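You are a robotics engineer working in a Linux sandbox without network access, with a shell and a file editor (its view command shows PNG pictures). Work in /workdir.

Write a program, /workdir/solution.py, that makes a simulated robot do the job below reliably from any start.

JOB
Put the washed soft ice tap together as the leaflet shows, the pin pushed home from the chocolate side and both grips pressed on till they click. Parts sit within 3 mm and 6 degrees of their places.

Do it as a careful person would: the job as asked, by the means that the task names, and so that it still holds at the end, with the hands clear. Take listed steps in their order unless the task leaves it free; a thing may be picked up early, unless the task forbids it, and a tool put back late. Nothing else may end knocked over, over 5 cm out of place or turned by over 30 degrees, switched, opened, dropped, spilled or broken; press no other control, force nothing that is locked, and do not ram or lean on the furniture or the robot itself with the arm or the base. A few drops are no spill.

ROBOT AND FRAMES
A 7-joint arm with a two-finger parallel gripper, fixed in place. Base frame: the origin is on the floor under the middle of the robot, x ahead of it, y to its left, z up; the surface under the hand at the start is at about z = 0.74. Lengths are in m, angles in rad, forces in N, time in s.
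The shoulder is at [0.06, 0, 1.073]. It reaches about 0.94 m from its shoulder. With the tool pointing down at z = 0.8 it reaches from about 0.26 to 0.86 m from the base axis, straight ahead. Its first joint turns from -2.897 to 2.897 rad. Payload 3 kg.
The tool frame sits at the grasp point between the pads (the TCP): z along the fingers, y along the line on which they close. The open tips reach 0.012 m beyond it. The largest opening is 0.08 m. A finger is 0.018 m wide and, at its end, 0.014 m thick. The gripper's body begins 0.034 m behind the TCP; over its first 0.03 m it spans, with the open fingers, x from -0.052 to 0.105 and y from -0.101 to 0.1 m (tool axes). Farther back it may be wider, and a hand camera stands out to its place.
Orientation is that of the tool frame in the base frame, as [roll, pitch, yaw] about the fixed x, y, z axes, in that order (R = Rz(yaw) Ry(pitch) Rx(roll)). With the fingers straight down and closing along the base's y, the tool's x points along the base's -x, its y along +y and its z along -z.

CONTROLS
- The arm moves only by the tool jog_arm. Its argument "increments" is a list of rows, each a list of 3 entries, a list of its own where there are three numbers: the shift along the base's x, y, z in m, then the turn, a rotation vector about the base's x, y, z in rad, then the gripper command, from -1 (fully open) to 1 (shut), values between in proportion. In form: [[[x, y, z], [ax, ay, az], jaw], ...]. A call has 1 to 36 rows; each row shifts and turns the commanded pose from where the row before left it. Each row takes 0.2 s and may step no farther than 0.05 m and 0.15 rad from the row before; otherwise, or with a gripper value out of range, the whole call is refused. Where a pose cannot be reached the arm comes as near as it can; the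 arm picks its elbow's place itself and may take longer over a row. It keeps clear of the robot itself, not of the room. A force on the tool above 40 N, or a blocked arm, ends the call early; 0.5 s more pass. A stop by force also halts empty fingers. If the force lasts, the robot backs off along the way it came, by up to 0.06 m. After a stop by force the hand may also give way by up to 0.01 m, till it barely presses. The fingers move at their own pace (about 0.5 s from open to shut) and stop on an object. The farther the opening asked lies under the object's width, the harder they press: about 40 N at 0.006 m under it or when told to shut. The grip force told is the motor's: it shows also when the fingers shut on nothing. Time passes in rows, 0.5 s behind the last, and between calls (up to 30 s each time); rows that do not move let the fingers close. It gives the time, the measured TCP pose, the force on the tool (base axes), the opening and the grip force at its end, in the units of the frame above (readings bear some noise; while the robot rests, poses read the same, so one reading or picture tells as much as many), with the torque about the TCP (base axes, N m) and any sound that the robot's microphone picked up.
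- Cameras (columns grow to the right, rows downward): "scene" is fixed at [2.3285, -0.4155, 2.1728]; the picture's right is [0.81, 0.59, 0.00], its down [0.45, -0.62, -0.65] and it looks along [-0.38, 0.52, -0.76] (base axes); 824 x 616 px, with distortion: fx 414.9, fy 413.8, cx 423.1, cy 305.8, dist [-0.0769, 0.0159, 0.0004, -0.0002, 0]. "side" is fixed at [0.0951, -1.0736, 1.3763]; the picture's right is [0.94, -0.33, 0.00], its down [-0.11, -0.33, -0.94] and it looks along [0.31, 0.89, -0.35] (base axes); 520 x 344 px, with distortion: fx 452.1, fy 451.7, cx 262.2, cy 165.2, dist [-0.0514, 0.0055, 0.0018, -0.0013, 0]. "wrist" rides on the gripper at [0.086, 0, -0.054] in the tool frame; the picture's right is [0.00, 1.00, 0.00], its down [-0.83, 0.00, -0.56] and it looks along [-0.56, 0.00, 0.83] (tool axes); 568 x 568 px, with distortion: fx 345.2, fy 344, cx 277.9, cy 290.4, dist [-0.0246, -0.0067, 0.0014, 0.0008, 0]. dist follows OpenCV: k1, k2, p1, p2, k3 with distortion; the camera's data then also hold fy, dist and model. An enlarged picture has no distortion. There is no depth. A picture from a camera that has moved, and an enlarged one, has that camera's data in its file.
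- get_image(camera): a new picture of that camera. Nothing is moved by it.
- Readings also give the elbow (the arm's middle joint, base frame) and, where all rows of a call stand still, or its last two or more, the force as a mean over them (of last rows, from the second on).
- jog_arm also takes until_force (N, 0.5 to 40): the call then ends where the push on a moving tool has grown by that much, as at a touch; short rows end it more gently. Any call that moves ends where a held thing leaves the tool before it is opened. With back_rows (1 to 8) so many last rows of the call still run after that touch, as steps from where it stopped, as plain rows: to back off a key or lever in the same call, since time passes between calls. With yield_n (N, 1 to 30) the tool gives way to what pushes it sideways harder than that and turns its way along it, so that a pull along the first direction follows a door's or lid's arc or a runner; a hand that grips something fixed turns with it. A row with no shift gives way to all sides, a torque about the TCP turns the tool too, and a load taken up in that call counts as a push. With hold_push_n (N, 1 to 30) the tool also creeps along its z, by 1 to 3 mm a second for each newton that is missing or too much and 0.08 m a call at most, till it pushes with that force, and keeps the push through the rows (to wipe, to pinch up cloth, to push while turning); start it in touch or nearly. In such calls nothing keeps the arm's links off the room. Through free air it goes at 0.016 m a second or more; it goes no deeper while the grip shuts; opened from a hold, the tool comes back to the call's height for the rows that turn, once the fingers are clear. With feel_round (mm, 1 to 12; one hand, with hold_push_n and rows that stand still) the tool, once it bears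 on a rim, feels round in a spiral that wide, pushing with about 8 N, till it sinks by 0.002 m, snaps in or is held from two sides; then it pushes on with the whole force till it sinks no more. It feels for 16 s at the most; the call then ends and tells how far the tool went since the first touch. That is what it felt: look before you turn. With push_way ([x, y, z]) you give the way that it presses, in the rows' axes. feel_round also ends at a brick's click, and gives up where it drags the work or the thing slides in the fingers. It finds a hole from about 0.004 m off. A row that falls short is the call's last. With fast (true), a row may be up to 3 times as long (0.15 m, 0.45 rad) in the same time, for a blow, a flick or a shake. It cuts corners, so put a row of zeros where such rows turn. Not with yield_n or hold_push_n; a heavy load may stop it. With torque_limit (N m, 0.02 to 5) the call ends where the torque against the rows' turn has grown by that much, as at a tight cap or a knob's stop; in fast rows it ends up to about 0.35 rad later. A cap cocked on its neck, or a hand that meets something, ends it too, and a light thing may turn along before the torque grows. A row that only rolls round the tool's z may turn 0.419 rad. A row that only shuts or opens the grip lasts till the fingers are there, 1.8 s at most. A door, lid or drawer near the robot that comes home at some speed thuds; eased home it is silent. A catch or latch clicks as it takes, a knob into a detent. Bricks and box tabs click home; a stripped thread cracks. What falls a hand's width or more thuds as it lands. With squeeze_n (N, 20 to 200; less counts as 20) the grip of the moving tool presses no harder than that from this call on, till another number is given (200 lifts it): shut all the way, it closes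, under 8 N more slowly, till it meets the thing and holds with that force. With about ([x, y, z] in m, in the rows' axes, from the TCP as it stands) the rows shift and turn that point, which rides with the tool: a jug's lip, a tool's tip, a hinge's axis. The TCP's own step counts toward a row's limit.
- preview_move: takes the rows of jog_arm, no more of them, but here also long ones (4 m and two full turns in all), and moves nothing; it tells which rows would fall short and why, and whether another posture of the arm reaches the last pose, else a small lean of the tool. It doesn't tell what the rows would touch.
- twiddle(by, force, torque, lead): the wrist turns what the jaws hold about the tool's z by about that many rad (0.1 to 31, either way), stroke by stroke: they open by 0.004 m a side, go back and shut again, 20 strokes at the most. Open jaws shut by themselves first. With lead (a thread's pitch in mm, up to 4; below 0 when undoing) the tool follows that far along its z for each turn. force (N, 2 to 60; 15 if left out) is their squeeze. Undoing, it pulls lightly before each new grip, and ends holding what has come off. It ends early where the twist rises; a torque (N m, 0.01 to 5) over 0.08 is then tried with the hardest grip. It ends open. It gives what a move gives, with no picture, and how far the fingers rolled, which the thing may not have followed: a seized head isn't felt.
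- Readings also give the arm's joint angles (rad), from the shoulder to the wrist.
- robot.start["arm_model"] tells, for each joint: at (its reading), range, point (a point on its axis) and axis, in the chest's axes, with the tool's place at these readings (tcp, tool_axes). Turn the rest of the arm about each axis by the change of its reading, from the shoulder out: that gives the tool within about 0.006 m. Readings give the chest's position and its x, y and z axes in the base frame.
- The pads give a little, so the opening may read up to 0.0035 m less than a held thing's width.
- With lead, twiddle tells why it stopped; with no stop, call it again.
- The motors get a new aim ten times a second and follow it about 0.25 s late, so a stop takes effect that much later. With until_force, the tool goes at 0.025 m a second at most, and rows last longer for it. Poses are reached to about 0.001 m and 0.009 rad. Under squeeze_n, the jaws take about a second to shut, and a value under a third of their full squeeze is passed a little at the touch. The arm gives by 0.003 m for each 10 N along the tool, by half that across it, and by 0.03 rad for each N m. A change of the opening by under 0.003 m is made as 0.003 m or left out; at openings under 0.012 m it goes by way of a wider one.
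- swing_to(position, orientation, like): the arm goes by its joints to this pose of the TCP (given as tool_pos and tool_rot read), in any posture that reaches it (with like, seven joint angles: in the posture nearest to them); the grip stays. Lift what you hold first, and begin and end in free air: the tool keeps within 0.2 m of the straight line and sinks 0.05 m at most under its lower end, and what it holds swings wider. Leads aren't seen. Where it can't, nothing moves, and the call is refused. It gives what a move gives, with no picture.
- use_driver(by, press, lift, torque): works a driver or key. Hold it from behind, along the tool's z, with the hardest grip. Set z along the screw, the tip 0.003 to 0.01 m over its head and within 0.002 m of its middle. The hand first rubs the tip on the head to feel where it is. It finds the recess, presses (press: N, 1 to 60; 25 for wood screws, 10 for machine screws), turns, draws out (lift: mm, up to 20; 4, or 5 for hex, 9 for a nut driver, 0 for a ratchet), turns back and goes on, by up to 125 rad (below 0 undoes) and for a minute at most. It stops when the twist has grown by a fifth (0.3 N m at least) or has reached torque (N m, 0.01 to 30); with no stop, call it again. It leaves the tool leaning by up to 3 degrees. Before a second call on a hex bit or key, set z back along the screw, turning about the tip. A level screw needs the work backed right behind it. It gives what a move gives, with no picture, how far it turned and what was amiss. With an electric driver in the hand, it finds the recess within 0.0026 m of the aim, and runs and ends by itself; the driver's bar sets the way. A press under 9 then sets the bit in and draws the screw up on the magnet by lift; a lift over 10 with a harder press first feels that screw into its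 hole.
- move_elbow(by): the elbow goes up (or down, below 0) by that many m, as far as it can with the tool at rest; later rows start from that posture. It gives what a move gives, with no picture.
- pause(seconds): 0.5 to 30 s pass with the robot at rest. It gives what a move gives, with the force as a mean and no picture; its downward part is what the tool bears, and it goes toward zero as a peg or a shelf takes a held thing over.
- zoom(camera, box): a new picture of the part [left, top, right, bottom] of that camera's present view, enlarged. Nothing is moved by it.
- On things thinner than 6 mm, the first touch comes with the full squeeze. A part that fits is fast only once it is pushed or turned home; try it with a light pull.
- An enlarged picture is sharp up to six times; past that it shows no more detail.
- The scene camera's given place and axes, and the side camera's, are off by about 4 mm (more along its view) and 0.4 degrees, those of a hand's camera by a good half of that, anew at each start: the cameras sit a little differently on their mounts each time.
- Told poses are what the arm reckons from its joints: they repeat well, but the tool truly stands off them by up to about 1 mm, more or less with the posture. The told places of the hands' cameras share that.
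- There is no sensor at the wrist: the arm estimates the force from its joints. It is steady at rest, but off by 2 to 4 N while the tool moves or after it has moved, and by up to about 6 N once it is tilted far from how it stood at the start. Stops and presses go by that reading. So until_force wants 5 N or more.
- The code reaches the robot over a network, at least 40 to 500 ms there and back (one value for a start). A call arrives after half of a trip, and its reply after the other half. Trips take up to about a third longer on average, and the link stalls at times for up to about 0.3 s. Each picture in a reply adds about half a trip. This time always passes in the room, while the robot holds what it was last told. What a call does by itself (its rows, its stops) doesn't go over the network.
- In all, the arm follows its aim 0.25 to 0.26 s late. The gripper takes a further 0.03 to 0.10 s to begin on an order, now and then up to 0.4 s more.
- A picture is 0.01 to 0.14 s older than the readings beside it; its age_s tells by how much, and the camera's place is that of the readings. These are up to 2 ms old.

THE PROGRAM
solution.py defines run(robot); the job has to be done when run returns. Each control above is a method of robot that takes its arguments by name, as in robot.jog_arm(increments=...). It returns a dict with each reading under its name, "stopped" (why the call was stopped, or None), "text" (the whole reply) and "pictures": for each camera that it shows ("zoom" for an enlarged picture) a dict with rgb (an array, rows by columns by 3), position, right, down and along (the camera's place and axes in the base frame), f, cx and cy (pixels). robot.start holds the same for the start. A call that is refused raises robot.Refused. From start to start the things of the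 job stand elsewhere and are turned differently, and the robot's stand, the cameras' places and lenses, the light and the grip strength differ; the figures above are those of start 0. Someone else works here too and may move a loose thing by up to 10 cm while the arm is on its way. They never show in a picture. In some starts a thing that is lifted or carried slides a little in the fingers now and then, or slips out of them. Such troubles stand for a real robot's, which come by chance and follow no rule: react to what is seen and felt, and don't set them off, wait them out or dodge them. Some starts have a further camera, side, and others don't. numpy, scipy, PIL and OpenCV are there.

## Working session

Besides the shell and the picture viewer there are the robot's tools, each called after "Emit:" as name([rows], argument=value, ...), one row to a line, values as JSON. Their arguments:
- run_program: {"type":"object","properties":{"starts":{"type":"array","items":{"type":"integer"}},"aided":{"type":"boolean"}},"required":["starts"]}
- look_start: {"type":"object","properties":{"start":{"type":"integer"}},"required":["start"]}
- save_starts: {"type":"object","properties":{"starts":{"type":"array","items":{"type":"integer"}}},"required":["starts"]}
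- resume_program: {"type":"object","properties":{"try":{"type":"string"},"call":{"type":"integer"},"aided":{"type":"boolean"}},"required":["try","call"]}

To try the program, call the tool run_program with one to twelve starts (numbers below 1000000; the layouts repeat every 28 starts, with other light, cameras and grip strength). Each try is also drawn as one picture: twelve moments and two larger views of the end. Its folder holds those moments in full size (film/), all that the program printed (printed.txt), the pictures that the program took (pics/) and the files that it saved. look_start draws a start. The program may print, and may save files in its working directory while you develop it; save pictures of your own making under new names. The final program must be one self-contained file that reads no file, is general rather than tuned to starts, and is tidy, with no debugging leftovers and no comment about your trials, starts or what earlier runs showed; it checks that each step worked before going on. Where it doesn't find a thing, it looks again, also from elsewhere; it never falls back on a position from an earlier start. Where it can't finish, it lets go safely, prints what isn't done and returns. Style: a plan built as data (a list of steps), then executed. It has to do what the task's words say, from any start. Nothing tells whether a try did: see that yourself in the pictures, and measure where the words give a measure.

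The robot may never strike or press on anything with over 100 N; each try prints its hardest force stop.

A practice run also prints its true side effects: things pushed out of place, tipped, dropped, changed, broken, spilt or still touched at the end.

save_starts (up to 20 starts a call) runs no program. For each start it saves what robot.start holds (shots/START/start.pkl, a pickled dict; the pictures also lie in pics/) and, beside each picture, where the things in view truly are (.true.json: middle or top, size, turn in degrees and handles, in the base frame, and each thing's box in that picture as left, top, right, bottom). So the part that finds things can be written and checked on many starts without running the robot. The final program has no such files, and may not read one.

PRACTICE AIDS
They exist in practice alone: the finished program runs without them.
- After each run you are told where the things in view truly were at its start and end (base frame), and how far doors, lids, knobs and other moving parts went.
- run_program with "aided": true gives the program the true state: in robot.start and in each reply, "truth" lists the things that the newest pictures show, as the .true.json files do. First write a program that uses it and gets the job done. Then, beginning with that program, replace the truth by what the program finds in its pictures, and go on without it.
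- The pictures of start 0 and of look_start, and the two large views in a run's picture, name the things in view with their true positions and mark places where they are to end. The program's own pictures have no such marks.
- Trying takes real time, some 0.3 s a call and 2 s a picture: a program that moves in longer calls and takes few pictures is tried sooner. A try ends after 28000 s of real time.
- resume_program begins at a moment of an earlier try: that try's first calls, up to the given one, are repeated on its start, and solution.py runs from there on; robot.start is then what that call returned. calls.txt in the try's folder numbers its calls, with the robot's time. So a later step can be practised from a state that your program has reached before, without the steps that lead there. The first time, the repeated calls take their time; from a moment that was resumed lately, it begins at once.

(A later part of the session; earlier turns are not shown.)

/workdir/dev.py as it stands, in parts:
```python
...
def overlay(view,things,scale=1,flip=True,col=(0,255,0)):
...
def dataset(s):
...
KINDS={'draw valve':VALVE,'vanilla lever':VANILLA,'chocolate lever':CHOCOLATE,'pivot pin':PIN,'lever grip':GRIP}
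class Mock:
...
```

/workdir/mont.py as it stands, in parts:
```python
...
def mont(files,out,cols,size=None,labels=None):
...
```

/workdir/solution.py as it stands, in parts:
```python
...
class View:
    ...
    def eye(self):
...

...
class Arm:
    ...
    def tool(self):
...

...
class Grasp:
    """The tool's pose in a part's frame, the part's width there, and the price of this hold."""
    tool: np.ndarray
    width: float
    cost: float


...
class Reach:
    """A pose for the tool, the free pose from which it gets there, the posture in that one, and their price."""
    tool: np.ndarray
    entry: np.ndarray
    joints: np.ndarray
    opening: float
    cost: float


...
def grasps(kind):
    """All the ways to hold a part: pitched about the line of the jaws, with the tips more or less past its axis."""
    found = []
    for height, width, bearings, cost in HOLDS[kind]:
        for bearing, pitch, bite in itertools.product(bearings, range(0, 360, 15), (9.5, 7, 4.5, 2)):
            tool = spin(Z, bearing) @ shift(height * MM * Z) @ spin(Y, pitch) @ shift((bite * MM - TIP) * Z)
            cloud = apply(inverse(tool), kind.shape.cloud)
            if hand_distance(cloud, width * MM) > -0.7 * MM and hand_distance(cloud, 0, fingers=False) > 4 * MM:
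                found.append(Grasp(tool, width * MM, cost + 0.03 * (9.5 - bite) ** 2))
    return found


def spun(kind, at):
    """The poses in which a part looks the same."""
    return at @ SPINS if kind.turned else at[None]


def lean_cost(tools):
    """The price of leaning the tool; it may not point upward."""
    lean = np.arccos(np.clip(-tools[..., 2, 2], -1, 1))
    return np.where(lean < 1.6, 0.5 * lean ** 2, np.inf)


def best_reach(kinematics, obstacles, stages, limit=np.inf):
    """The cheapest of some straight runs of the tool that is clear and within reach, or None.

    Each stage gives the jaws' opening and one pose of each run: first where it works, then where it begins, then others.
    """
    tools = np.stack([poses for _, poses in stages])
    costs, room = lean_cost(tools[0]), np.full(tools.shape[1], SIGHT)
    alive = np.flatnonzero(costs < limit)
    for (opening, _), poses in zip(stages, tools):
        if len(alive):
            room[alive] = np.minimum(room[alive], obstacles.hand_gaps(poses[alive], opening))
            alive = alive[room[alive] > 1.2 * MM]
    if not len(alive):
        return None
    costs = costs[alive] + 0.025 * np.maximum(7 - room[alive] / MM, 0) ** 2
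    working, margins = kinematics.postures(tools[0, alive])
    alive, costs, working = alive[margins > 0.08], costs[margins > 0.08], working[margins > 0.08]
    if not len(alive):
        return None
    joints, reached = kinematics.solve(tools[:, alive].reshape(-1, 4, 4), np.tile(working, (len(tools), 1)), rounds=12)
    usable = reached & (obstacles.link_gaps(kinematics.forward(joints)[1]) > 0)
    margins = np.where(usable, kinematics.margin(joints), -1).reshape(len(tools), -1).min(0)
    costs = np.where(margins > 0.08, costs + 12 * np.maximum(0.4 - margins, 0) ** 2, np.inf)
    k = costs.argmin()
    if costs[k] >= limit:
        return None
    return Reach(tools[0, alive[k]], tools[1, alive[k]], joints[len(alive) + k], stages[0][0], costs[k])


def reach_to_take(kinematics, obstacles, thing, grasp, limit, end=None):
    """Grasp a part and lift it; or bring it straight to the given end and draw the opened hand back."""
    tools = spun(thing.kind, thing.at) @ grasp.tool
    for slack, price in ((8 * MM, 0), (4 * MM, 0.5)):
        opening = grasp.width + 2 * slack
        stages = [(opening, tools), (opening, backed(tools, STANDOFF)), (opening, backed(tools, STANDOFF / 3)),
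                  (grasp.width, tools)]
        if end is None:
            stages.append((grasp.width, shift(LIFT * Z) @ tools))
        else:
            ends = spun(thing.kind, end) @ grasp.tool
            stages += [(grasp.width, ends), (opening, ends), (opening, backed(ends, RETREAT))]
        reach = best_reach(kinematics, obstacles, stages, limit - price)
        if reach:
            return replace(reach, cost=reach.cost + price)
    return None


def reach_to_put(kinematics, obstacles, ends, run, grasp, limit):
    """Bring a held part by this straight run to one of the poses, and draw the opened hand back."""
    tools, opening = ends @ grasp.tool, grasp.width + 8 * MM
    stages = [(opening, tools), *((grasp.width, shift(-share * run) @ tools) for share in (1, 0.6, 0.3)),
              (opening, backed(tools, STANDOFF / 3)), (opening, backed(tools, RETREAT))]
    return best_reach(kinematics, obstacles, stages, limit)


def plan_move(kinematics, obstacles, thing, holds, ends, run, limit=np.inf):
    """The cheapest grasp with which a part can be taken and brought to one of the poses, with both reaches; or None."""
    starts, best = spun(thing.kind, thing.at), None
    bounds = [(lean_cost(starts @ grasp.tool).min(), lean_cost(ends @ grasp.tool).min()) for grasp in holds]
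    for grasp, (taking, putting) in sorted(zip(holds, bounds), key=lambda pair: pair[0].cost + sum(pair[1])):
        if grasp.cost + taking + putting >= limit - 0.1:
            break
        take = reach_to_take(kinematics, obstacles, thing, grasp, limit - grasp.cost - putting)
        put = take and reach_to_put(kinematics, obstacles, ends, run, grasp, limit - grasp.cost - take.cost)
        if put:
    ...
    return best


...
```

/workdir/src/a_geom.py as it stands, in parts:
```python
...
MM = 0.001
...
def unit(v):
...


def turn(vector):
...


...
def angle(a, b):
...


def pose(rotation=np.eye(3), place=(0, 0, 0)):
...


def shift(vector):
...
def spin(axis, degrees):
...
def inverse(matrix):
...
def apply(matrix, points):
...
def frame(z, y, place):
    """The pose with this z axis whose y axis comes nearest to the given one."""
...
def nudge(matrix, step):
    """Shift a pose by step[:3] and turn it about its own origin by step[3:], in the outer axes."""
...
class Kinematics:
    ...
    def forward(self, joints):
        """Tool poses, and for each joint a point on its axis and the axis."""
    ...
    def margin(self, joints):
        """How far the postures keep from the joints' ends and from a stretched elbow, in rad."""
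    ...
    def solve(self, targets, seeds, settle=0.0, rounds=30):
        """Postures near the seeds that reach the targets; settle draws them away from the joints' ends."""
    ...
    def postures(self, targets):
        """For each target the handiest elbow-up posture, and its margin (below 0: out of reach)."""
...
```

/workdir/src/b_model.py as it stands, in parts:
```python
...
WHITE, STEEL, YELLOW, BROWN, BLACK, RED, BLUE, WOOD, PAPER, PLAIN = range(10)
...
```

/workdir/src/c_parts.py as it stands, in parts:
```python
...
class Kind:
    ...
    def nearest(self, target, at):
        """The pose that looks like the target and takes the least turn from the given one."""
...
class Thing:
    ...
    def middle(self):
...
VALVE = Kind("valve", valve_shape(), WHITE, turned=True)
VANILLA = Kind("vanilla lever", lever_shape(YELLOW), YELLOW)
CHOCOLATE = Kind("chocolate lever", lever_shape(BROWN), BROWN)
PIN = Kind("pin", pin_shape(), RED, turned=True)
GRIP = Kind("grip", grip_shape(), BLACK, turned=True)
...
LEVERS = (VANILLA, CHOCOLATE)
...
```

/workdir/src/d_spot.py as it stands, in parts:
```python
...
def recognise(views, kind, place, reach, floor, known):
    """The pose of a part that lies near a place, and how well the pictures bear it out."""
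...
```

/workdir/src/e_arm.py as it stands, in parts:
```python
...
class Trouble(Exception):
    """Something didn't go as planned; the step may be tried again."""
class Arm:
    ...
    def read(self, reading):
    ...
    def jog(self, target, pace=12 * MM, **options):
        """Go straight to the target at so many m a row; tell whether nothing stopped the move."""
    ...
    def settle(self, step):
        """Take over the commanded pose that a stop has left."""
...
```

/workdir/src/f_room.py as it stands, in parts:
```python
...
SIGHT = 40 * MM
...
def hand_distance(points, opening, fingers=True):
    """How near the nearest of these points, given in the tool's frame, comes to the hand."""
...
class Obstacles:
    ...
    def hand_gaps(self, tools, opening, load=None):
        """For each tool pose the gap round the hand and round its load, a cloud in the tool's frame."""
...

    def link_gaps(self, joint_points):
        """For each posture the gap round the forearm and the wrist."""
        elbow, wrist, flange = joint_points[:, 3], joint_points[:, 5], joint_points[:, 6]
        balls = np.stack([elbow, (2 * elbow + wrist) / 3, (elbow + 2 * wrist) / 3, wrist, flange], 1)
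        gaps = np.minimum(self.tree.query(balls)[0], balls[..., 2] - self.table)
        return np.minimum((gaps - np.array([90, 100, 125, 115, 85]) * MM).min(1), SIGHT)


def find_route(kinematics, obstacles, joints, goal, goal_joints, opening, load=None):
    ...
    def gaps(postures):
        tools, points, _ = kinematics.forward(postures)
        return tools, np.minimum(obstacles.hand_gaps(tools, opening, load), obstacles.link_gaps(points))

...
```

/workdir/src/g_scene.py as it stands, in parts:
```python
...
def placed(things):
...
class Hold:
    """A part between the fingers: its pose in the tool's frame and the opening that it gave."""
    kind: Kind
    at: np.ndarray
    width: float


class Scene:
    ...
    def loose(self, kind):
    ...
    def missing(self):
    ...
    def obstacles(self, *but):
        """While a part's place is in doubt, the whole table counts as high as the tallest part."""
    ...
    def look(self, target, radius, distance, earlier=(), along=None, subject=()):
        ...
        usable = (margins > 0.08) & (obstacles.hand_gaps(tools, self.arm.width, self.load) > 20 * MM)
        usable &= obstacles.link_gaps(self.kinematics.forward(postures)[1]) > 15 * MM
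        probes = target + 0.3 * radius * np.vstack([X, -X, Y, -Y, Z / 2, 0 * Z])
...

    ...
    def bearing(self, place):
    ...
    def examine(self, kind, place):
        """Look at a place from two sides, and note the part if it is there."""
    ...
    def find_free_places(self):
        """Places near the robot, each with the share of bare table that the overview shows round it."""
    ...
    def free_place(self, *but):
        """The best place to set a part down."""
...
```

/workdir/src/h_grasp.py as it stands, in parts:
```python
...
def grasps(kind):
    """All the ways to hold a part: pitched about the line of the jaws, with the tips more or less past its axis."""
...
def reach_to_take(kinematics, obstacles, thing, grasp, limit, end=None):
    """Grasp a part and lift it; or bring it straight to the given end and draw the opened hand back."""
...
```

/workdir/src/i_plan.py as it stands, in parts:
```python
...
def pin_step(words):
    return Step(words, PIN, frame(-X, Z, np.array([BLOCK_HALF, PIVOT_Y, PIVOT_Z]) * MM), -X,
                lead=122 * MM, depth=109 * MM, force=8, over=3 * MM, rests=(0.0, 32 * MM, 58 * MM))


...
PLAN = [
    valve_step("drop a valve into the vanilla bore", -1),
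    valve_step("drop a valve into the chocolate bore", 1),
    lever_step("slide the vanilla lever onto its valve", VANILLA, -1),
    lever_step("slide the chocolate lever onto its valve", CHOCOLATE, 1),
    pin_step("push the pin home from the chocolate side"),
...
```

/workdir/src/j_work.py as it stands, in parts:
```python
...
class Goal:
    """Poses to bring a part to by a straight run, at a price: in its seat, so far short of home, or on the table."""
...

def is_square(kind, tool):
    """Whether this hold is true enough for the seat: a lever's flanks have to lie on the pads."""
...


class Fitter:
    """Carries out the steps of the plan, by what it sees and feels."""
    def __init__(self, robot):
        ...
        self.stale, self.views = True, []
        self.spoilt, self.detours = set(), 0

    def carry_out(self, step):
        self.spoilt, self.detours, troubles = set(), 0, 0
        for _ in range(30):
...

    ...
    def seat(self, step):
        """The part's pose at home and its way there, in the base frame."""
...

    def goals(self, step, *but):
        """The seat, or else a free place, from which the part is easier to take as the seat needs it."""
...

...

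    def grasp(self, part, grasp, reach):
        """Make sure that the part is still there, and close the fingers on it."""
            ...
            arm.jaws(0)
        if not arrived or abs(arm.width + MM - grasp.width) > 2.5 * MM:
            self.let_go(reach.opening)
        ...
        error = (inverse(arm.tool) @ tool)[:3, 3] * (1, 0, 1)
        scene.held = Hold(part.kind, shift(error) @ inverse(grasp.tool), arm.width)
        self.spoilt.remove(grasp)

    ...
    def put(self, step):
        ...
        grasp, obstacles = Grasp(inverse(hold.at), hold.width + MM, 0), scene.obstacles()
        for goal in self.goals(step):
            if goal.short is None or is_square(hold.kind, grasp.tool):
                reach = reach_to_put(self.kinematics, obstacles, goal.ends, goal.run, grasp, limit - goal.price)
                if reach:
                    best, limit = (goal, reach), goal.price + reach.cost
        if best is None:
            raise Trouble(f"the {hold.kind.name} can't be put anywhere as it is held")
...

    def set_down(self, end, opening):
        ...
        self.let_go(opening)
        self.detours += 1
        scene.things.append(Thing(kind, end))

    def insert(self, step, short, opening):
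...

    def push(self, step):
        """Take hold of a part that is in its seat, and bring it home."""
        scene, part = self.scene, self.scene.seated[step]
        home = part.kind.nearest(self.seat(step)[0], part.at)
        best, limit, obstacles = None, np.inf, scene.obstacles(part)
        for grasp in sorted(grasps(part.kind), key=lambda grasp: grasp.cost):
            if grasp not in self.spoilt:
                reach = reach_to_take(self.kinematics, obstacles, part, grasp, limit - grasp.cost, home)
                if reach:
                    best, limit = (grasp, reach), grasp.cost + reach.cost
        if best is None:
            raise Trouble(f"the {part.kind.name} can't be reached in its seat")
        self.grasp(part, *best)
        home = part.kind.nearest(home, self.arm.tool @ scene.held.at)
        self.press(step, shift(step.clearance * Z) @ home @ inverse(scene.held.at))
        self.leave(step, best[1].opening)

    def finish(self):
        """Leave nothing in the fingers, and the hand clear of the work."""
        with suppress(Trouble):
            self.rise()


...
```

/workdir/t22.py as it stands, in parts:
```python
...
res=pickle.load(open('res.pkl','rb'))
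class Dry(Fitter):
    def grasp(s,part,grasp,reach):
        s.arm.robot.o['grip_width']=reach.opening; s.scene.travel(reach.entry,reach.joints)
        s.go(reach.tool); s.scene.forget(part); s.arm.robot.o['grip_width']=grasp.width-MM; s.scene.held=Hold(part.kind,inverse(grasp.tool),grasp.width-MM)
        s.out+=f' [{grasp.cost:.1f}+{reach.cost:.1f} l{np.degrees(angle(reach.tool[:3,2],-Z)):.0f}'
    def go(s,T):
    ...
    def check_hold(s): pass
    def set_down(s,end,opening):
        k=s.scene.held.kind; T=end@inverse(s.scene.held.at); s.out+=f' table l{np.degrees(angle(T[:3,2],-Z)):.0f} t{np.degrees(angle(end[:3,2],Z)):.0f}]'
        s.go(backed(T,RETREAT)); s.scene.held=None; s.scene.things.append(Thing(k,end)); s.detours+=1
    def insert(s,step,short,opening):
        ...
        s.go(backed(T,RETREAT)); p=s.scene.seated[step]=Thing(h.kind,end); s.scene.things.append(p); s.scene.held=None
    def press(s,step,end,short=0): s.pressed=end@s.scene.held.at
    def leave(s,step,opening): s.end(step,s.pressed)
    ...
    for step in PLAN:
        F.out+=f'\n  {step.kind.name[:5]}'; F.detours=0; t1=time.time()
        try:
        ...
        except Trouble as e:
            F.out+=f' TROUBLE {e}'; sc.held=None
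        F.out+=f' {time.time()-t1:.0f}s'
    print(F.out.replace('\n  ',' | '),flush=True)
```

```bash
cd /workdir && cat > t23.py <<'E'
from dev import *
def setup(n):
    D=dataset(n); F=Fitter(Mock(n)); sc=F.scene; sc.things=list(D['things']); sc.table=D['table']; sc.wary=False; sc.overview=D['over']; F.stale=False
    known=placed(t for t in D['things'] if t.kind.colour!=BLUE)
    for t,vs in D['parts']:
        k=KINDS[t['name']]; sc.things.append(Thing(k,recognise(vs,k,np.array(t['centre']),0.006,sc.table,known)[0]))
    sc.free_places=sc.find_free_places(); return F,sc,D
def gname(g): return f"{np.degrees(np.arctan2(g.tool[0,1],g.tool[1,1])):.0f}/{np.degrees(angle(g.tool[:3,2],-Z))*np.sign(g.tool[2,0]+1e-9):.0f}/{g.cost:.1f}"
if __name__=='__main__':
  for n,kind,idx in [(0,GRIP,None),(9,GRIP,None),(17,GRIP,None),(1,VALVE,None),(6,VALVE,None),(2,VANILLA,None),(4,VANILLA,None),(13,CHOCOLATE,None)]:
    F,sc,D=setup(n); step=[s for s in PLAN if s.kind is kind][0]
    for p in sc.loose(kind):
        ob=sc.obstacles(p); ok={}
        for g in grasps(kind):
            r=reach_to_take(sc.kinematics,ob,p,g,np.inf)
            if r: ok.setdefault(gname(g).rsplit('/',1)[0],[]).append(g.cost+r.cost)
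        print(n,kind.name,'tilt',round(np.degrees(angle(p.at[:3,2],Z))),'r',np.linalg.norm(p.middle[:2]-(0.06,0)).round(2),'z',round((p.middle[2]-sc.table)*1000),{k:round(float(min(v)),1) for k,v in ok.items()})
E
python3 t23.py
```

```text
0 grip tilt 87 r 0.6 z 12 {'0/-105': 2.4, '0/-90': 0.3, '0/105': 2.3, '0/-75': 2.7}
0 grip tilt 179 r 0.55 z 14 {'0/180': 0.2, '0/-165': 0.4, '0/-150': 0.6, '0/-135': 0.8, '0/150': 0.6, '0/165': 0.4}
9 grip tilt 87 r 0.64 z 12 {'0/60': 3.4}
9 grip tilt 0 r 0.64 z 24 {'0/-30': 0.4, '0/-15': 0.2, '0/0': 0.0, '0/15': 0.2, '0/30': 0.4, '0/45': 0.6}
17 grip tilt 179 r 0.6 z 14 {'0/180': 0.2, '0/-165': 0.4, '0/-150': 0.6, '0/-135': 0.8, '0/150': 0.7, '0/165': 0.4}
17 grip tilt 180 r 0.8 z 15 {'0/-165': 0.3, '0/-150': 0.6, '0/-135': 0.8, '0/150': 0.7, '0/165': 0.3}
1 valve tilt 90 r 0.8 z 12 {}
1 valve tilt 90 r 0.76 z 12 {'0/-105': 1.7, '0/-90': 0.4, '0/90': 3.0, '0/105': 1.8, '0/120': 1.3, '0/-75': 3.1, '0/75': 4.1}
6 valve tilt 89 r 0.87 z 12 {}
6 valve tilt 90 r 0.63 z 12 {'0/-105': 0.9, '0/-90': 0.4, '0/-75': 0.9, '0/-60': 1.4, '0/-45': 1.8, '0/60': 2.2, '0/75': 0.9, '0/90': 0.4, '0/105': 0.9, '0/120': 1.4}
2 vanilla lever tilt 75 r 0.7 z 19 {'-180/120': 2.4, '0/-105': 3.0}
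4 vanilla lever tilt 93 r 0.6 z 8 {}
13 chocolate lever tilt 83 r 0.54 z 13 {}
```

```bash
cd /workdir && cat > t24.py <<'E'
from t23 import *
ims=[]
for n,kind in [(1,VALVE),(6,VALVE),(2,VANILLA),(4,VANILLA),(13,CHOCOLATE),(8,VANILLA),(16,VANILLA),(9,GRIP)]:
    F,sc,D=setup(n)
    p=sorted(sc.loose(kind),key=lambda p:-np.linalg.norm(p.middle[:2]) if kind is VALVE else -angle(p.at[:3,2],Z))[0]
    S=1500; im=np.full((500,500,3),255,np.uint8)
    R=spin(Z,-np.degrees(sc.bearing(p.middle)))
    for t in sc.things:
        for so in t.kind.shape.solids:
            c=apply(R,apply(t.at,so.corners)-p.middle); px=np.c_[250-c[:,1]*S,250-c[:,0]*S].astype(np.int32)
            cv2.polylines(im,[cv2.convexHull(px)],True,(0,0,255) if t is p else (0,0,0),1)
    cv2.putText(im,f'{n} r{np.linalg.norm(p.middle[:2]-(0.06,0)):.2f}',(5,490),0,0.8,(255,0,0),2); ims.append(im)
    v=[vs for t,vs in D['parts'] if np.linalg.norm(p.middle-t['centre'])<0.01][0][0]; ims.append(overlay(v,[(kind.shape,p.at)]))
mont(ims,'v/b.png',4,size=(400,400))
E
python3 t24.py
```

```text
(no output)
```

View /workdir/v/b.png

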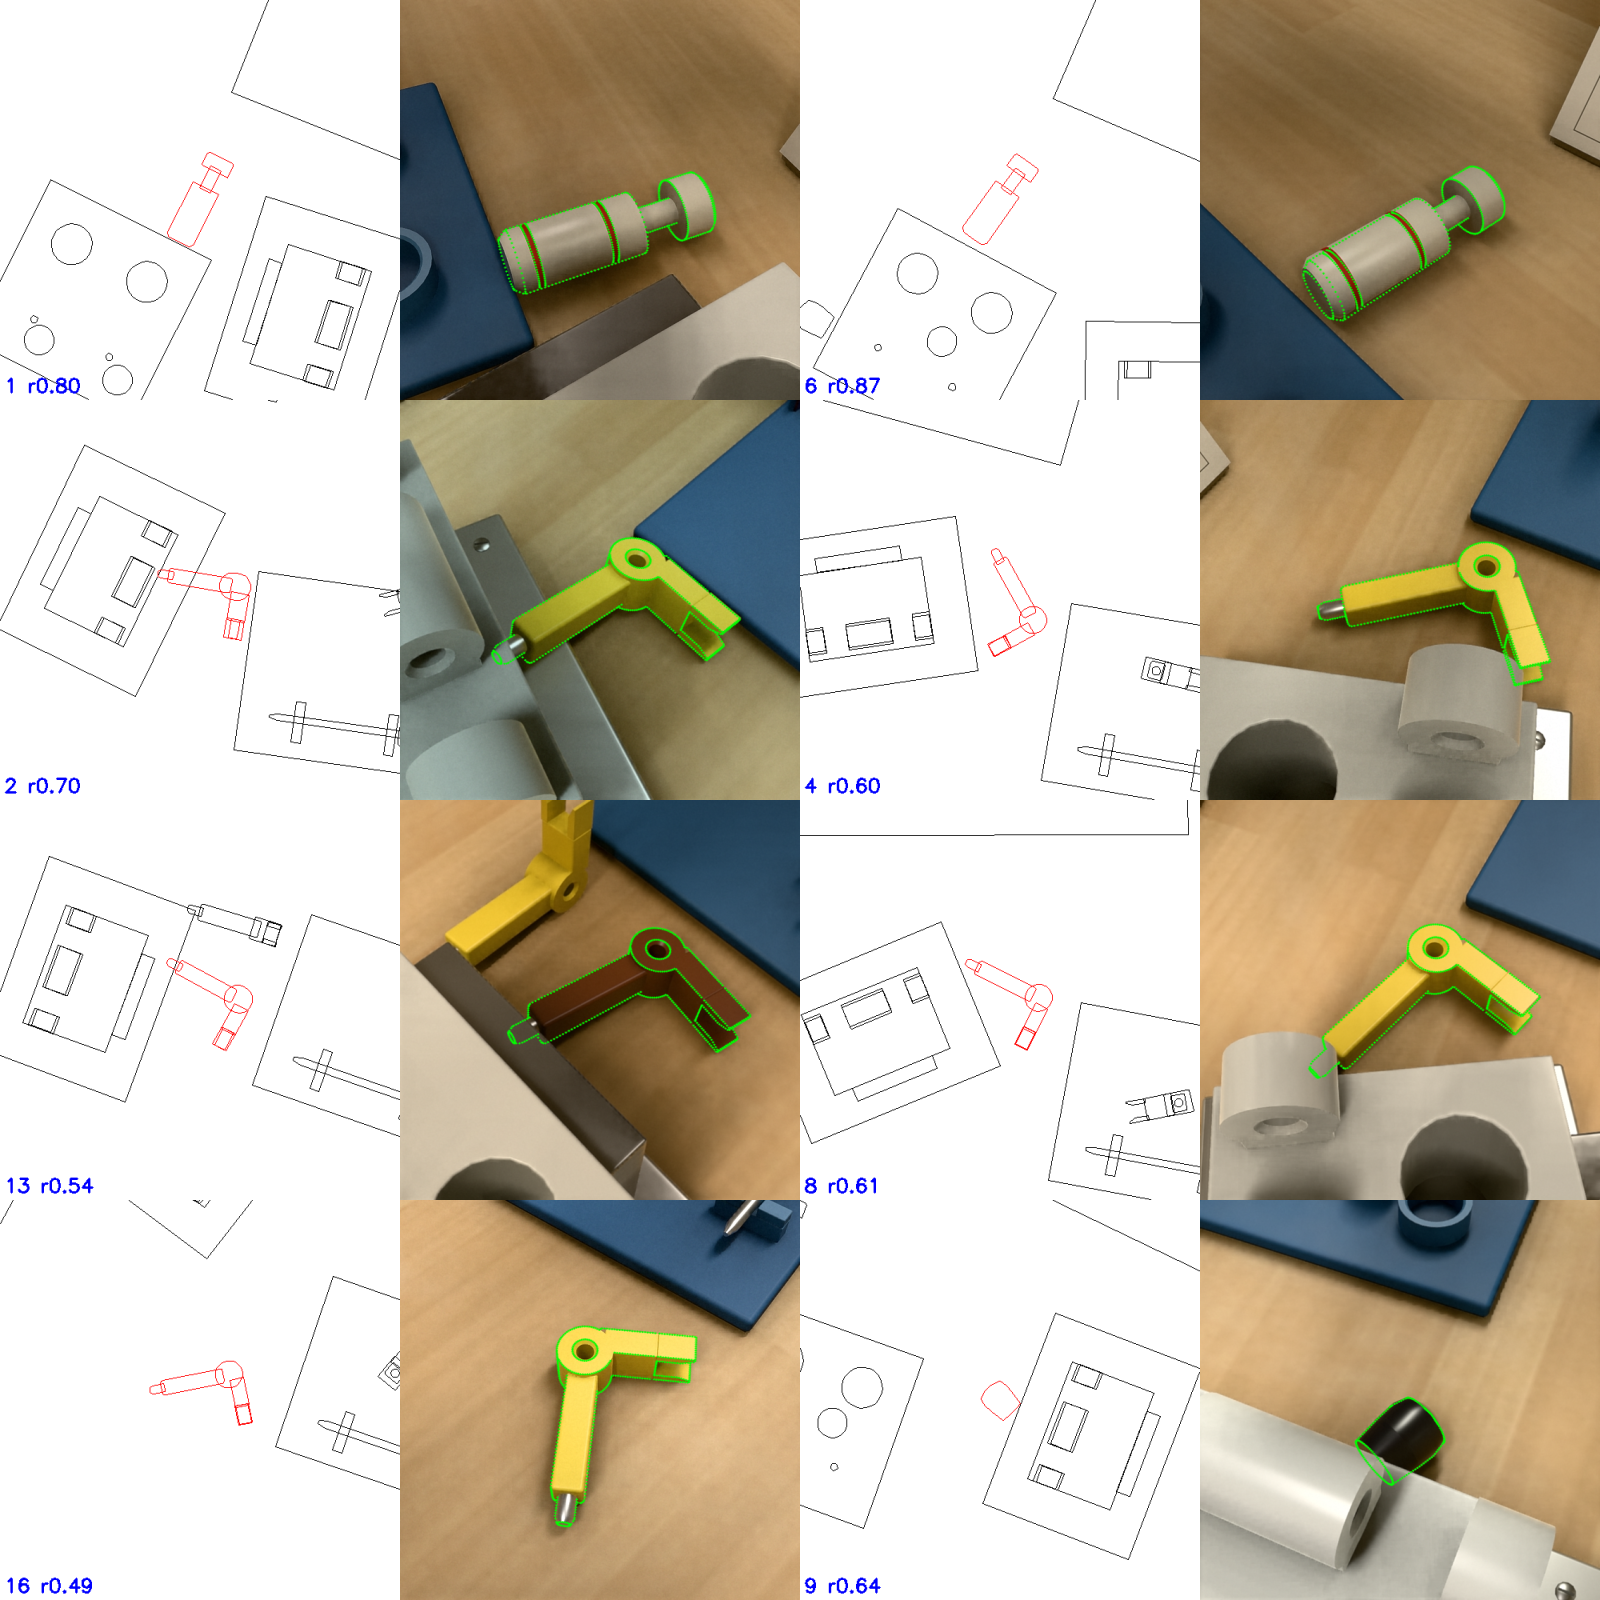

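```bash
cd /workdir && cat > src/h_grasp.py <<'E'


# ---------------------------------------------------------------- choosing grasps

TIP = 11.5 * MM
STANDOFF, RETREAT, LIFT = 65 * MM, 45 * MM, 45 * MM
SPINS = np.array([spin(Z, degrees) for degrees in range(0, 360, 10)])


@dataclass(frozen=True, eq=False)
class Grasp:
    """The tool's pose in a part's frame, the part's width there, and the price of this hold."""
    tool: np.ndarray
    width: float
    cost: float


@dataclass(frozen=True, eq=False)
class Reach:
    """A pose for the tool, the free pose from which it gets there, the posture in that one, and their price.

    Where the jaws come askew, they turn the part as they shut.
    """
    tool: np.ndarray
    entry: np.ndarray
    joints: np.ndarray
    opening: float
    cost: float
    askew: bool = False


LEVER_HOLDS = (((0, 0, 48), Z, (X, -X), 14, 4, 0), ((0, 0, 36), Z, (X, -X), 14, 4, 0.4),
               ((0, 0, 0), Z, (X, -X), 18, 4, 0.8), ((0, 0, 47), Z, (Y, -Y), 12, 5, 0.3),
               ((0, 0, 27), Z, (Y, -Y), 12, 5, 0.6), ((0, 25, -5.4), Y, (Z, -Z), 10.8, 5, 0.8))
HOLDS = {  # place, the part's length there, lines for the jaws, width, half the height of a flat face (mm), price
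    VALVE: [((0, 0, height), Z, (Y,), 24, 0, cost) for height, cost in ((72.5, 0), (36, 0.5), (14, 0.8))],
    VANILLA: LEVER_HOLDS,
    CHOCOLATE: LEVER_HOLDS,
    PIN: [((0, 0, height), Z, (Y,), width, 0, cost)
          for height, width, cost in ((-12, 18, 0), (-16, 18, 0.3), (18, 6, 0.8), (38, 6, 0.8), (58, 6, 1))],
    GRIP: [((0, 0, height), Z, (Y,), 24.5, 0, cost) for height, cost in ((17, 0), (12, 0.3))]}


def backed(tools, distance):
    return tools @ shift(-distance * Z)


@lru_cache(maxsize=None)
def grasps(kind):
    """All the ways to hold a part: pitched about the line of the jaws, with the tips more or less past its axis."""
    found = []
    for place, length, lines, width, flat, cost in HOLDS[kind]:
        for line, pitch, bite in itertools.product(lines, range(0, 360, 15), (9.5, 7, 4.5, 2, -0.5)):
            tool = frame(length, line, np.array(place) * MM) @ spin(Y, pitch) @ shift((bite * MM - TIP) * Z)
            shallow = max(9.5 - bite - flat - 3 * abs(np.sin(np.radians(2 * pitch))), 0)
            cloud = apply(inverse(tool), kind.shape.cloud)
            if shallow < 8 and hand_distance(cloud, width * MM) > -0.7 * MM and hand_distance(cloud, 0, False) > 4 * MM:
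                found.append(Grasp(tool, width * MM, cost + 0.03 * shallow ** 2 + 0.03 * (9.5 - bite)))
    return found


def spun(kind, at):
    """The poses in which a part looks the same."""
    return at @ SPINS if kind.turned else at[None]


def lean_cost(tools):
    """The price of leaning the tool; it may not point upward."""
    lean = np.arccos(np.clip(-tools[..., 2, 2], -1, 1))
    return np.where(lean < 1.6, 0.4 * lean ** 2 + 0.2 * lean ** 4, np.inf)


def best_reach(kinematics, obstacles, stages, limit=np.inf, prices=0.0):
    """The cheapest of some straight runs of the tool that is clear and within reach, or None.

    Each stage gives the jaws' opening, one pose of each run and a load: first where it works, then where it begins.
    """
    tools = np.stack([poses for _, poses, _ in stages])
    costs, room = lean_cost(tools[0]) + prices, np.full(tools.shape[1], SIGHT)
    alive = np.flatnonzero(costs < limit)
    for (opening, _, load), poses in zip(stages, tools):
        room[alive] = np.minimum(room[alive], obstacles.hand_gaps(poses[alive], opening, load))
        alive = alive[(room[alive] > 1.2 * MM) & (costs[alive] + room_cost(room[alive]) < limit)]
        if not len(alive):
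            return None
    costs = costs[alive] + room_cost(room[alive])
    working, margins = kinematics.postures(tools[0, alive])
    alive, costs, working = alive[margins > 0.08], costs[margins > 0.08], working[margins > 0.08]
    if not len(alive):
        return None
    joints, reached = kinematics.solve(tools[:, alive].reshape(-1, 4, 4), np.tile(working, (len(tools), 1)), rounds=12)
    usable = reached & (obstacles.link_gaps(*kinematics.forward(joints)[1:]) > 0)
    margins = np.where(usable, kinematics.margin(joints), -1).reshape(len(tools), -1).min(0)
    costs = np.where(margins > 0.08, costs + 12 * np.maximum(0.4 - margins, 0) ** 2, np.inf)
    k = costs.argmin()
    if costs[k] >= limit:
        return None
    return Reach(tools[0, alive[k]], tools[1, alive[k]], joints[len(alive) + k], stages[0][0], costs[k])


def room_cost(room):
    return 0.02 * np.maximum(7 - room / MM, 0) ** 2


def reach_to_take(kinematics, obstacles, thing, grasp, limit, end=None, skew=0):
    """Grasp a part and lift it; or bring it straight to the given end and draw the opened hand back."""
    tools = spun(thing.kind, thing.at) @ grasp.tool
    cloud, span = apply(inverse(grasp.tool), thing.kind.shape.cloud[::4]), grasp.width
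    if skew:
        tools = np.array([nudge(tool, np.r_[0, 0, 0, side * np.radians(skew) * Z]) for tool in tools
                          for side in (1, -1) if tool[2, 2] < -0.6]).reshape(-1, 4, 4)
        span = span / np.cos(np.radians(skew)) + 18 * MM * np.tan(np.radians(skew))
    for slack, price in ((8 * MM, 0), (4 * MM, 0.5)):
        opening = span + 2 * slack
        if skew:
            points = apply(thing.at, thing.kind.shape.cloud[::2])
            prices = [0 if hand_distance(apply(inverse(tool), points), opening) > MM else np.inf for tool in tools]
        stages = [(opening, tools, None), (opening, backed(tools, STANDOFF), None),
                  (opening, backed(tools, STANDOFF / 3), None), (grasp.width, tools, None)]
        if end is None:
            stages += [(grasp.width, shift(share * LIFT * Z) @ tools, cloud) for share in (0.6, 1)]
        else:
            ends = spun(thing.kind, end) @ grasp.tool
            stages += [(grasp.width, ends, None), (opening, ends, None), (opening, backed(ends, RETREAT), None)]
        reach = len(tools) and best_reach(kinematics, obstacles, stages, limit - price, np.array(prices) if skew else 0)
        if reach:
            return replace(reach, cost=reach.cost + price, askew=skew > 0)
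    return None


def reach_to_put(kinematics, obstacles, ends, run, grasp, limit):
    """Bring a held part by this straight run to one of the poses, and draw the opened hand back."""
    tools, opening = ends @ grasp.tool, grasp.width + 8 * MM
    stages = [(opening, tools, None), *((grasp.width, shift(-share * run) @ tools, None) for share in (1, 0.6, 0.3)),
              (opening, backed(tools, RETREAT / 2), None), (opening, backed(tools, RETREAT), None)]
    return best_reach(kinematics, obstacles, stages, limit)


def plan_move(kinematics, obstacles, thing, holds, ends, run, limit=np.inf, skew=0):
    """The cheapest grasp with which a part can be taken and brought to one of the poses, with both reaches; or None."""
    starts, best = spun(thing.kind, thing.at), None
    bounds = [(lean_cost(starts @ grasp.tool).min(), lean_cost(ends @ grasp.tool).min()) for grasp in holds]
    for grasp, (taking, putting) in sorted(zip(holds, bounds), key=lambda pair: pair[0].cost + sum(pair[1])):
        if grasp.cost + taking + putting >= limit - 0.2:
            break
        take = reach_to_take(kinematics, obstacles, thing, grasp, limit - grasp.cost - putting, skew=skew)
        put = take and reach_to_put(kinematics, obstacles, ends, run, grasp, limit - grasp.cost - take.cost)
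        if put:
            best, limit = (grasp, take, put), grasp.cost + take.cost + put.cost
    return best
E
python3 - <<'E'
def sub(f,a,b,n=1):
    s=open(f).read(); assert s.count(a)>=1,(f,a); open(f,'w').write(s.replace(a,b) if n==0 else s.replace(a,b,n))
r='/workdir/src/f_room.py'
sub(r,'''    def link_gaps(self, joint_points):
        """For each posture the gap round the forearm and the wrist."""
        elbow, wrist, flange = joint_points[:, 3], joint_points[:, 5], joint_points[:, 6]
        balls = np.stack([elbow, (2 * elbow + wrist) / 3, (elbow + 2 * wrist) / 3, wrist, flange], 1)
        gaps = np.minimum(self.tree.query(balls)[0], balls[..., 2] - self.table)
        return np.minimum((gaps - np.array([90, 100, 125, 115, 85]) * MM).min(1), SIGHT)
''','''    def link_gaps(self, points, axes):
        """For each posture, given by its joints' places and axes, the gap round the forearm and the wrist."""
        elbow, wrist, flange, side = points[:, 3], points[:, 5], points[:, 6], 60 * MM * axes[:, 5]
        forearm = (elbow + 2 * wrist) / 3
        balls = np.stack([elbow, (2 * elbow + wrist) / 3, forearm + side, forearm - side, wrist + side, wrist - side,
                          flange], 1)
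        gaps = np.minimum(self.tree.query(balls, distance_upper_bound=0.15)[0], balls[..., 2] - self.table)
        return np.minimum((gaps - np.array([100, 100, 75, 75, 80, 80, 85]) * MM).min(1), SIGHT)
''')
sub(r,'''        tools, points, _ = kinematics.forward(postures)
        return tools, np.minimum(obstacles.hand_gaps(tools, opening, load), obstacles.link_gaps(points))''','''        tools, points, axes = kinematics.forward(postures)
        return tools, np.minimum(obstacles.hand_gaps(tools, opening, load), obstacles.link_gaps(points, axes))''')
sub('/workdir/src/g_scene.py',"obstacles.link_gaps(self.kinematics.forward(postures)[1])","obstacles.link_gaps(*self.kinematics.forward(postures)[1:])")
sub('/workdir/src/i_plan.py',"rests=(0.0, 32 * MM, 58 * MM)","rests=(0.0, 30 * MM, 55 * MM, 75 * MM)")
j='/workdir/src/j_work.py'
s=open(j).read()
a=s.index('    def goals(self'); b=s.index('    def grasp(self')
s=s[:a]+'''    def seat_goals(self, step):
        home, way = self.seat(step)
        for short in step.rests:
            end = shift(step.clearance * Z - short * way) @ home
            yield Goal(spun(step.kind, end), (step.lead - short) * way, (short > 0) + short / 0.06, short)

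    def table_goals(self, step, part=None):
        """The ways to set a part down at a free place, but for the one in which it lies there already."""
        scene, shape = self.scene, step.kind.shape
        place, home = scene.free_place(part), self.seat(step)[0]
        fitted = pose(turn((scene.bearing(place) - scene.bearing(home[:3, 3])) * Z) @ home[:3, :3])
        for faces, price in LAYS[step.kind]:
            if part in self.fetched and min(angle(face[2, :3], part.at[2, :3]) for face in faces) < 0.3:
                continue
            ends = []
            for face, yaw in itertools.product(faces, (0, -45, 45, -90, 90)):
                if abs(face[2, 2]) < 0.5 and step.kind is not PIN:
                    bearing = scene.bearing(place) + np.pi - np.arctan2(face[1, 2], face[0, 2])
                else:
                    bearing = np.arctan2(*(fitted @ inverse(face))[[1, 0], 0])
                end = spin(Z, yaw + np.degrees(bearing)) @ face
                end[:3, 3] = place - apply(end, shape.middle) * (1, 1, 0) - apply(end, shape.corners)[:, 2].min() * Z
                if yaw == 0 or abs(face[2, 2]) < 0.99 or not step.kind.turned:
                    ends.append(spun(step.kind, end))
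            yield Goal(np.vstack(ends), -30 * MM * Z, price)

    def pick(self, step):
        """Take up the part that is easiest to bring to the seat, be it by way of a free place."""
        scene, best, limit = self.scene, None, np.inf
        if not scene.loose(step.kind):
            raise Trouble(f"no {step.kind.name} is to be seen")
        for skew in (0, 18, 35):
            for part in scene.loose(step.kind):
                obstacles = scene.obstacles(part)
                for goal in [*self.seat_goals(step)] * (skew == 0) + [*self.table_goals(step, part)]:
                    holds = [grasp for grasp in grasps(step.kind) if grasp not in self.spoilt
                             and (goal.short is None or is_square(step.kind, grasp.tool))]
                    price = goal.price + skew / 10
                    move = plan_move(self.kinematics, obstacles, part, holds, goal.ends, goal.run, limit - price, skew)
                    if move:
                        best, limit = (part, *move[:2]), price + sum(item.cost for item in move)
        if best is None:
            raise Trouble(f"the {step.kind.name} can't be taken where it lies")
        self.grasp(*best)
        if not self.arm.jog(shift(LIFT * Z) @ self.arm.aim, 4 * MM, until_force=15):
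            raise Trouble(f"the {step.kind.name} didn't come up")
        self.check_hold()

'''+s[b:]
s=s.replace('''def is_square(kind, tool):''','''LEVER_LAYS = (([np.eye(4)], 3), ([spin(Y, 10), spin(Y, -10)], 3.5), ([spin(Y, 92), spin(Y, -92), spin(X, 94)], 6))
LAYS = {  # attitudes in which a part may be set down, with their price
    VALVE: (([spin(X, 90)], 3),),
    VANILLA: LEVER_LAYS,
    CHOCOLATE: LEVER_LAYS,
    PIN: (([spin(X, 92)], 3),),
    GRIP: (([np.eye(4)], 3), ([spin(X, 88)], 3.5), ([spin(X, 103)], 4), ([spin(X, 180)], 7))}


def is_square(kind, tool):''')
s=s.replace("self.spoilt, self.detours = set(), 0","self.spoilt, self.fetched = set(), []").replace("self.spoilt, self.detours, troubles = set(), 0, 0","self.spoilt, troubles = set(), 0")
s=s.replace('''        for goal in self.goals(step):
            if goal.short is None or is_square(hold.kind, grasp.tool):
                reach = reach_to_put(self.kinematics, obstacles, goal.ends, goal.run, grasp, limit - goal.price)
                if reach:
                    best, limit = (goal, reach), goal.price + reach.cost
''','''        for goal in [*self.seat_goals(step)] * hold.sure + [*self.table_goals(step)]:
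            reach = reach_to_put(self.kinematics, obstacles, goal.ends, goal.run, grasp, limit - goal.price)
            if reach:
                best, limit = (goal, reach), goal.price + reach.cost
''')
s=s.replace('''        if not arrived or abs(arm.width + MM - grasp.width) > 2.5 * MM:''','''        if not arrived or not -2.5 * MM < arm.width + MM - grasp.width < (8 if reach.askew else 2.5) * MM:''')
s=s.replace('''shift(error) @ inverse(grasp.tool), arm.width)''','''shift(error) @ inverse(grasp.tool), arm.width,
                          is_square(part.kind, grasp.tool) and not reach.askew)''')
s=s.replace('''        self.detours += 1
        scene.things.append(Thing(kind, end))
''','''        scene.examine(kind, apply(end, kind.shape.middle))
        self.stale = bool(kind in scene.missing())
        self.fetched += scene.things[-1:] * (not self.stale)
''')
a=s.index('    def push(self'); b=s.index('    def finish(self')
s=s[:a]+'''    def push(self, step):
        """Take hold of a part that is in its seat, and bring it home, or as far toward it as that hold allows."""
        scene, part = self.scene, self.scene.seated[step]
        home, way = self.seat(step)
        home, obstacles = part.kind.nearest(home, part.at), scene.obstacles(part)
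        best, limit = None, np.inf
        for short in step.rests:
            for grasp in sorted(grasps(part.kind), key=lambda grasp: grasp.cost):
                price = grasp.cost + 3 * (short > 0) + short / 0.03
                if grasp not in self.spoilt and (short == 0 or short + 10 * MM < (home - part.at)[:3, 3] @ way):
                    reach = reach_to_take(self.kinematics, obstacles, part, grasp, limit - price, shift(-short * way) @ home)
                    if reach:
                        best, limit = (grasp, reach, short), price + reach.cost
        if best is None:
            raise Trouble(f"the {part.kind.name} can't be reached in its seat")
        grasp, reach, short = best
        self.grasp(part, grasp, reach)
        home = part.kind.nearest(home, self.arm.tool @ scene.held.at)
        self.press(step, shift(step.clearance * Z) @ home @ inverse(scene.held.at), short)
        self.leave(step, reach.opening)

'''+s[b:]
open(j,'w').write(s)
sub('/workdir/src/g_scene.py','''    """A part between the fingers: its pose in the tool's frame and the opening that it gave."""
    kind: Kind
    at: np.ndarray
    width: float
''','''    """A part between the fingers: its pose in the tool's frame, the opening that it gave, and whether it sits true."""
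    kind: Kind
    at: np.ndarray
    width: float
    sure: bool
''')
t='/workdir/t22.py'
sub(t,"grasp.width-MM)\n","grasp.width-MM,is_square(part.kind,grasp.tool) and not reach.askew)\n")
sub(t,"l{np.degrees(angle(reach.tool[:3,2],-Z)):.0f}'","l{np.degrees(angle(reach.tool[:3,2],-Z)):.0f}'+' askew'*reach.askew")
sub(t,"s.scene.things.append(Thing(k,end)); s.detours+=1","s.scene.things.append(Thing(k,settle(k,end,s.scene.table))); s.fetched.append(s.scene.things[-1])")
sub(t,"class Dry","""def settle(k,at,table):
    tilt=np.degrees(angle(at[:3,2],Z))
    if k in LEVERS and tilt<20: at=frame(Z,at[:3,1],at[:3,3])
    elif k is GRIP and 60<tilt<130: at=frame(unit(at[:3,2]*(1,1,0))+0.05*Z,at[:3,1],at[:3,3])
    return shift((table-apply(at,k.shape.corners)[:,2].min())*Z)@at
class Dry""")
sub(t,"def press(s,step,end,short=0): s.pressed=end@s.scene.held.at","def press(s,step,end,short=0): s.pressed=shift(-short*s.seat(step)[1])@end@s.scene.held.at")
sub(t,"F.detours=0; ","")
sub(t,"F.out+=f' TROUBLE {e}'; sc.held=None","F.out+=f' TROUBLE {e}'; sc.held=None\n        if step not in sc.seated: sc.seated[step]=Thing(step.kind,F.seat(step)[0]); sc.things.append(sc.seated[step]); F.out+=' FAILED'")
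E
(python3 t22.py 0 1 2 4 6 7 8 > /tmp/a 2>&1 & python3 t22.py 9 11 13 16 17 18 >/tmp/b 2>&1; wait; cat /tmp/a /tmp/b)
```

```text
0: | valve [0.0+0.0 l0 seat l0] 2s | valve [0.0+0.0 l0 seat l0] 1s | vanil [0.0+0.0 l0 seat l0] 3s | choco [0.0+0.0 l0 seat l0] 3s | pin [0.8+0.1 l15 seat l33] 4s | grip [0.3+0.1 l3 table l2 t88] [0.3+0.5 l27 seat l60] 26s | grip [0.6+0.1 l29 table l47 t103] TROUBLE no clear way for the arm FAILED 22s
1: | valve [0.3+0.1 l1 table l0 t90] [0.3+0.7 l45 seat l45] 11s | valve [1.3+1.6 l18 askew table l15 t90] [0.3+0.7 l45 seat l45] 13s | vanil [0.0+0.0 l0 seat l0] 1s | choco [0.0+0.0 l0 seat l0] 2s | pin [0.3+0.1 l1 table l2 t92] [0.9+0.1 l2 table l2 t92] [0.9+0.1 l2 table l2 t92] [0.9+0.1 l2 table l2 t92] [0.9+0.1 l2 FAILED 70s | grip seat l90] 3s | grip [0.1+0.2 l30 seat l30] 16s
Traceback (most recent call last):
  File "/workdir/t22.py", line 40, in <module>
    if F.advance(step): break
       ~~~~~~~~~^^^^^^
  File "/workdir/src/j_work.py", line 58, in advance
    self.put(step)
    ~~~~~~~~^^^^^^
  File "/workdir/src/j_work.py", line 186, in put
    for goal in [*self.seat_goals(step)] * hold.sure + [*self.table_goals(step)]:
                ~~~~~~~~~~~~~~~~~~~~~~~~~^~~~~~~~~~~
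TypeError: can't multiply sequence by non-int of type 'numpy.bool'
9: | valve [1.3+0.5 l18 seat l75] 11s | valve [0.5+0.1 l15 table l15 t90] [0.1+0.5 l15 seat l75] 16s | vanil [0.0+0.0 l0 seat l0] 5s | choco [0.0+0.0 l1 seat l0] 4s | pin [0.8+0.2 l15 seat l33] 5s | grip [0.0+0.0 l0 seat l0] 2s | grip [1.9+0.6 l29 seat l60] 6s
11: | valve [0.0+0.0 l0 seat l0] 1s | valve [0.3+0.7 l45 seat l45] 3s | vanil [0.2+0.9 l0 seat l0] 5s | choco [0.0+0.0 l0 seat l0] 3s | pin [0.4+0.5 l15 seat l42] 7s | grip [0.0+0.0 l0 seat l0] 8s | grip TROUBLE the grip can't be taken where it lies FAILED 16s
Traceback (most recent call last):
  File "/workdir/t22.py", line 40, in <module>
    if F.advance(step): break
       ~~~~~~~~~^^^^^^
  File "/workdir/src/j_work.py", line 58, in advance
    self.put(step)
    ~~~~~~~~^^^^^^
  File "/workdir/src/j_work.py", line 186, in put
    for goal in [*self.seat_goals(step)] * hold.sure + [*self.table_goals(step)]:
                ~~~~~~~~~~~~~~~~~~~~~~~~~^~~~~~~~~~~
TypeError: can't multiply sequence by non-int of type 'numpy.bool'
```

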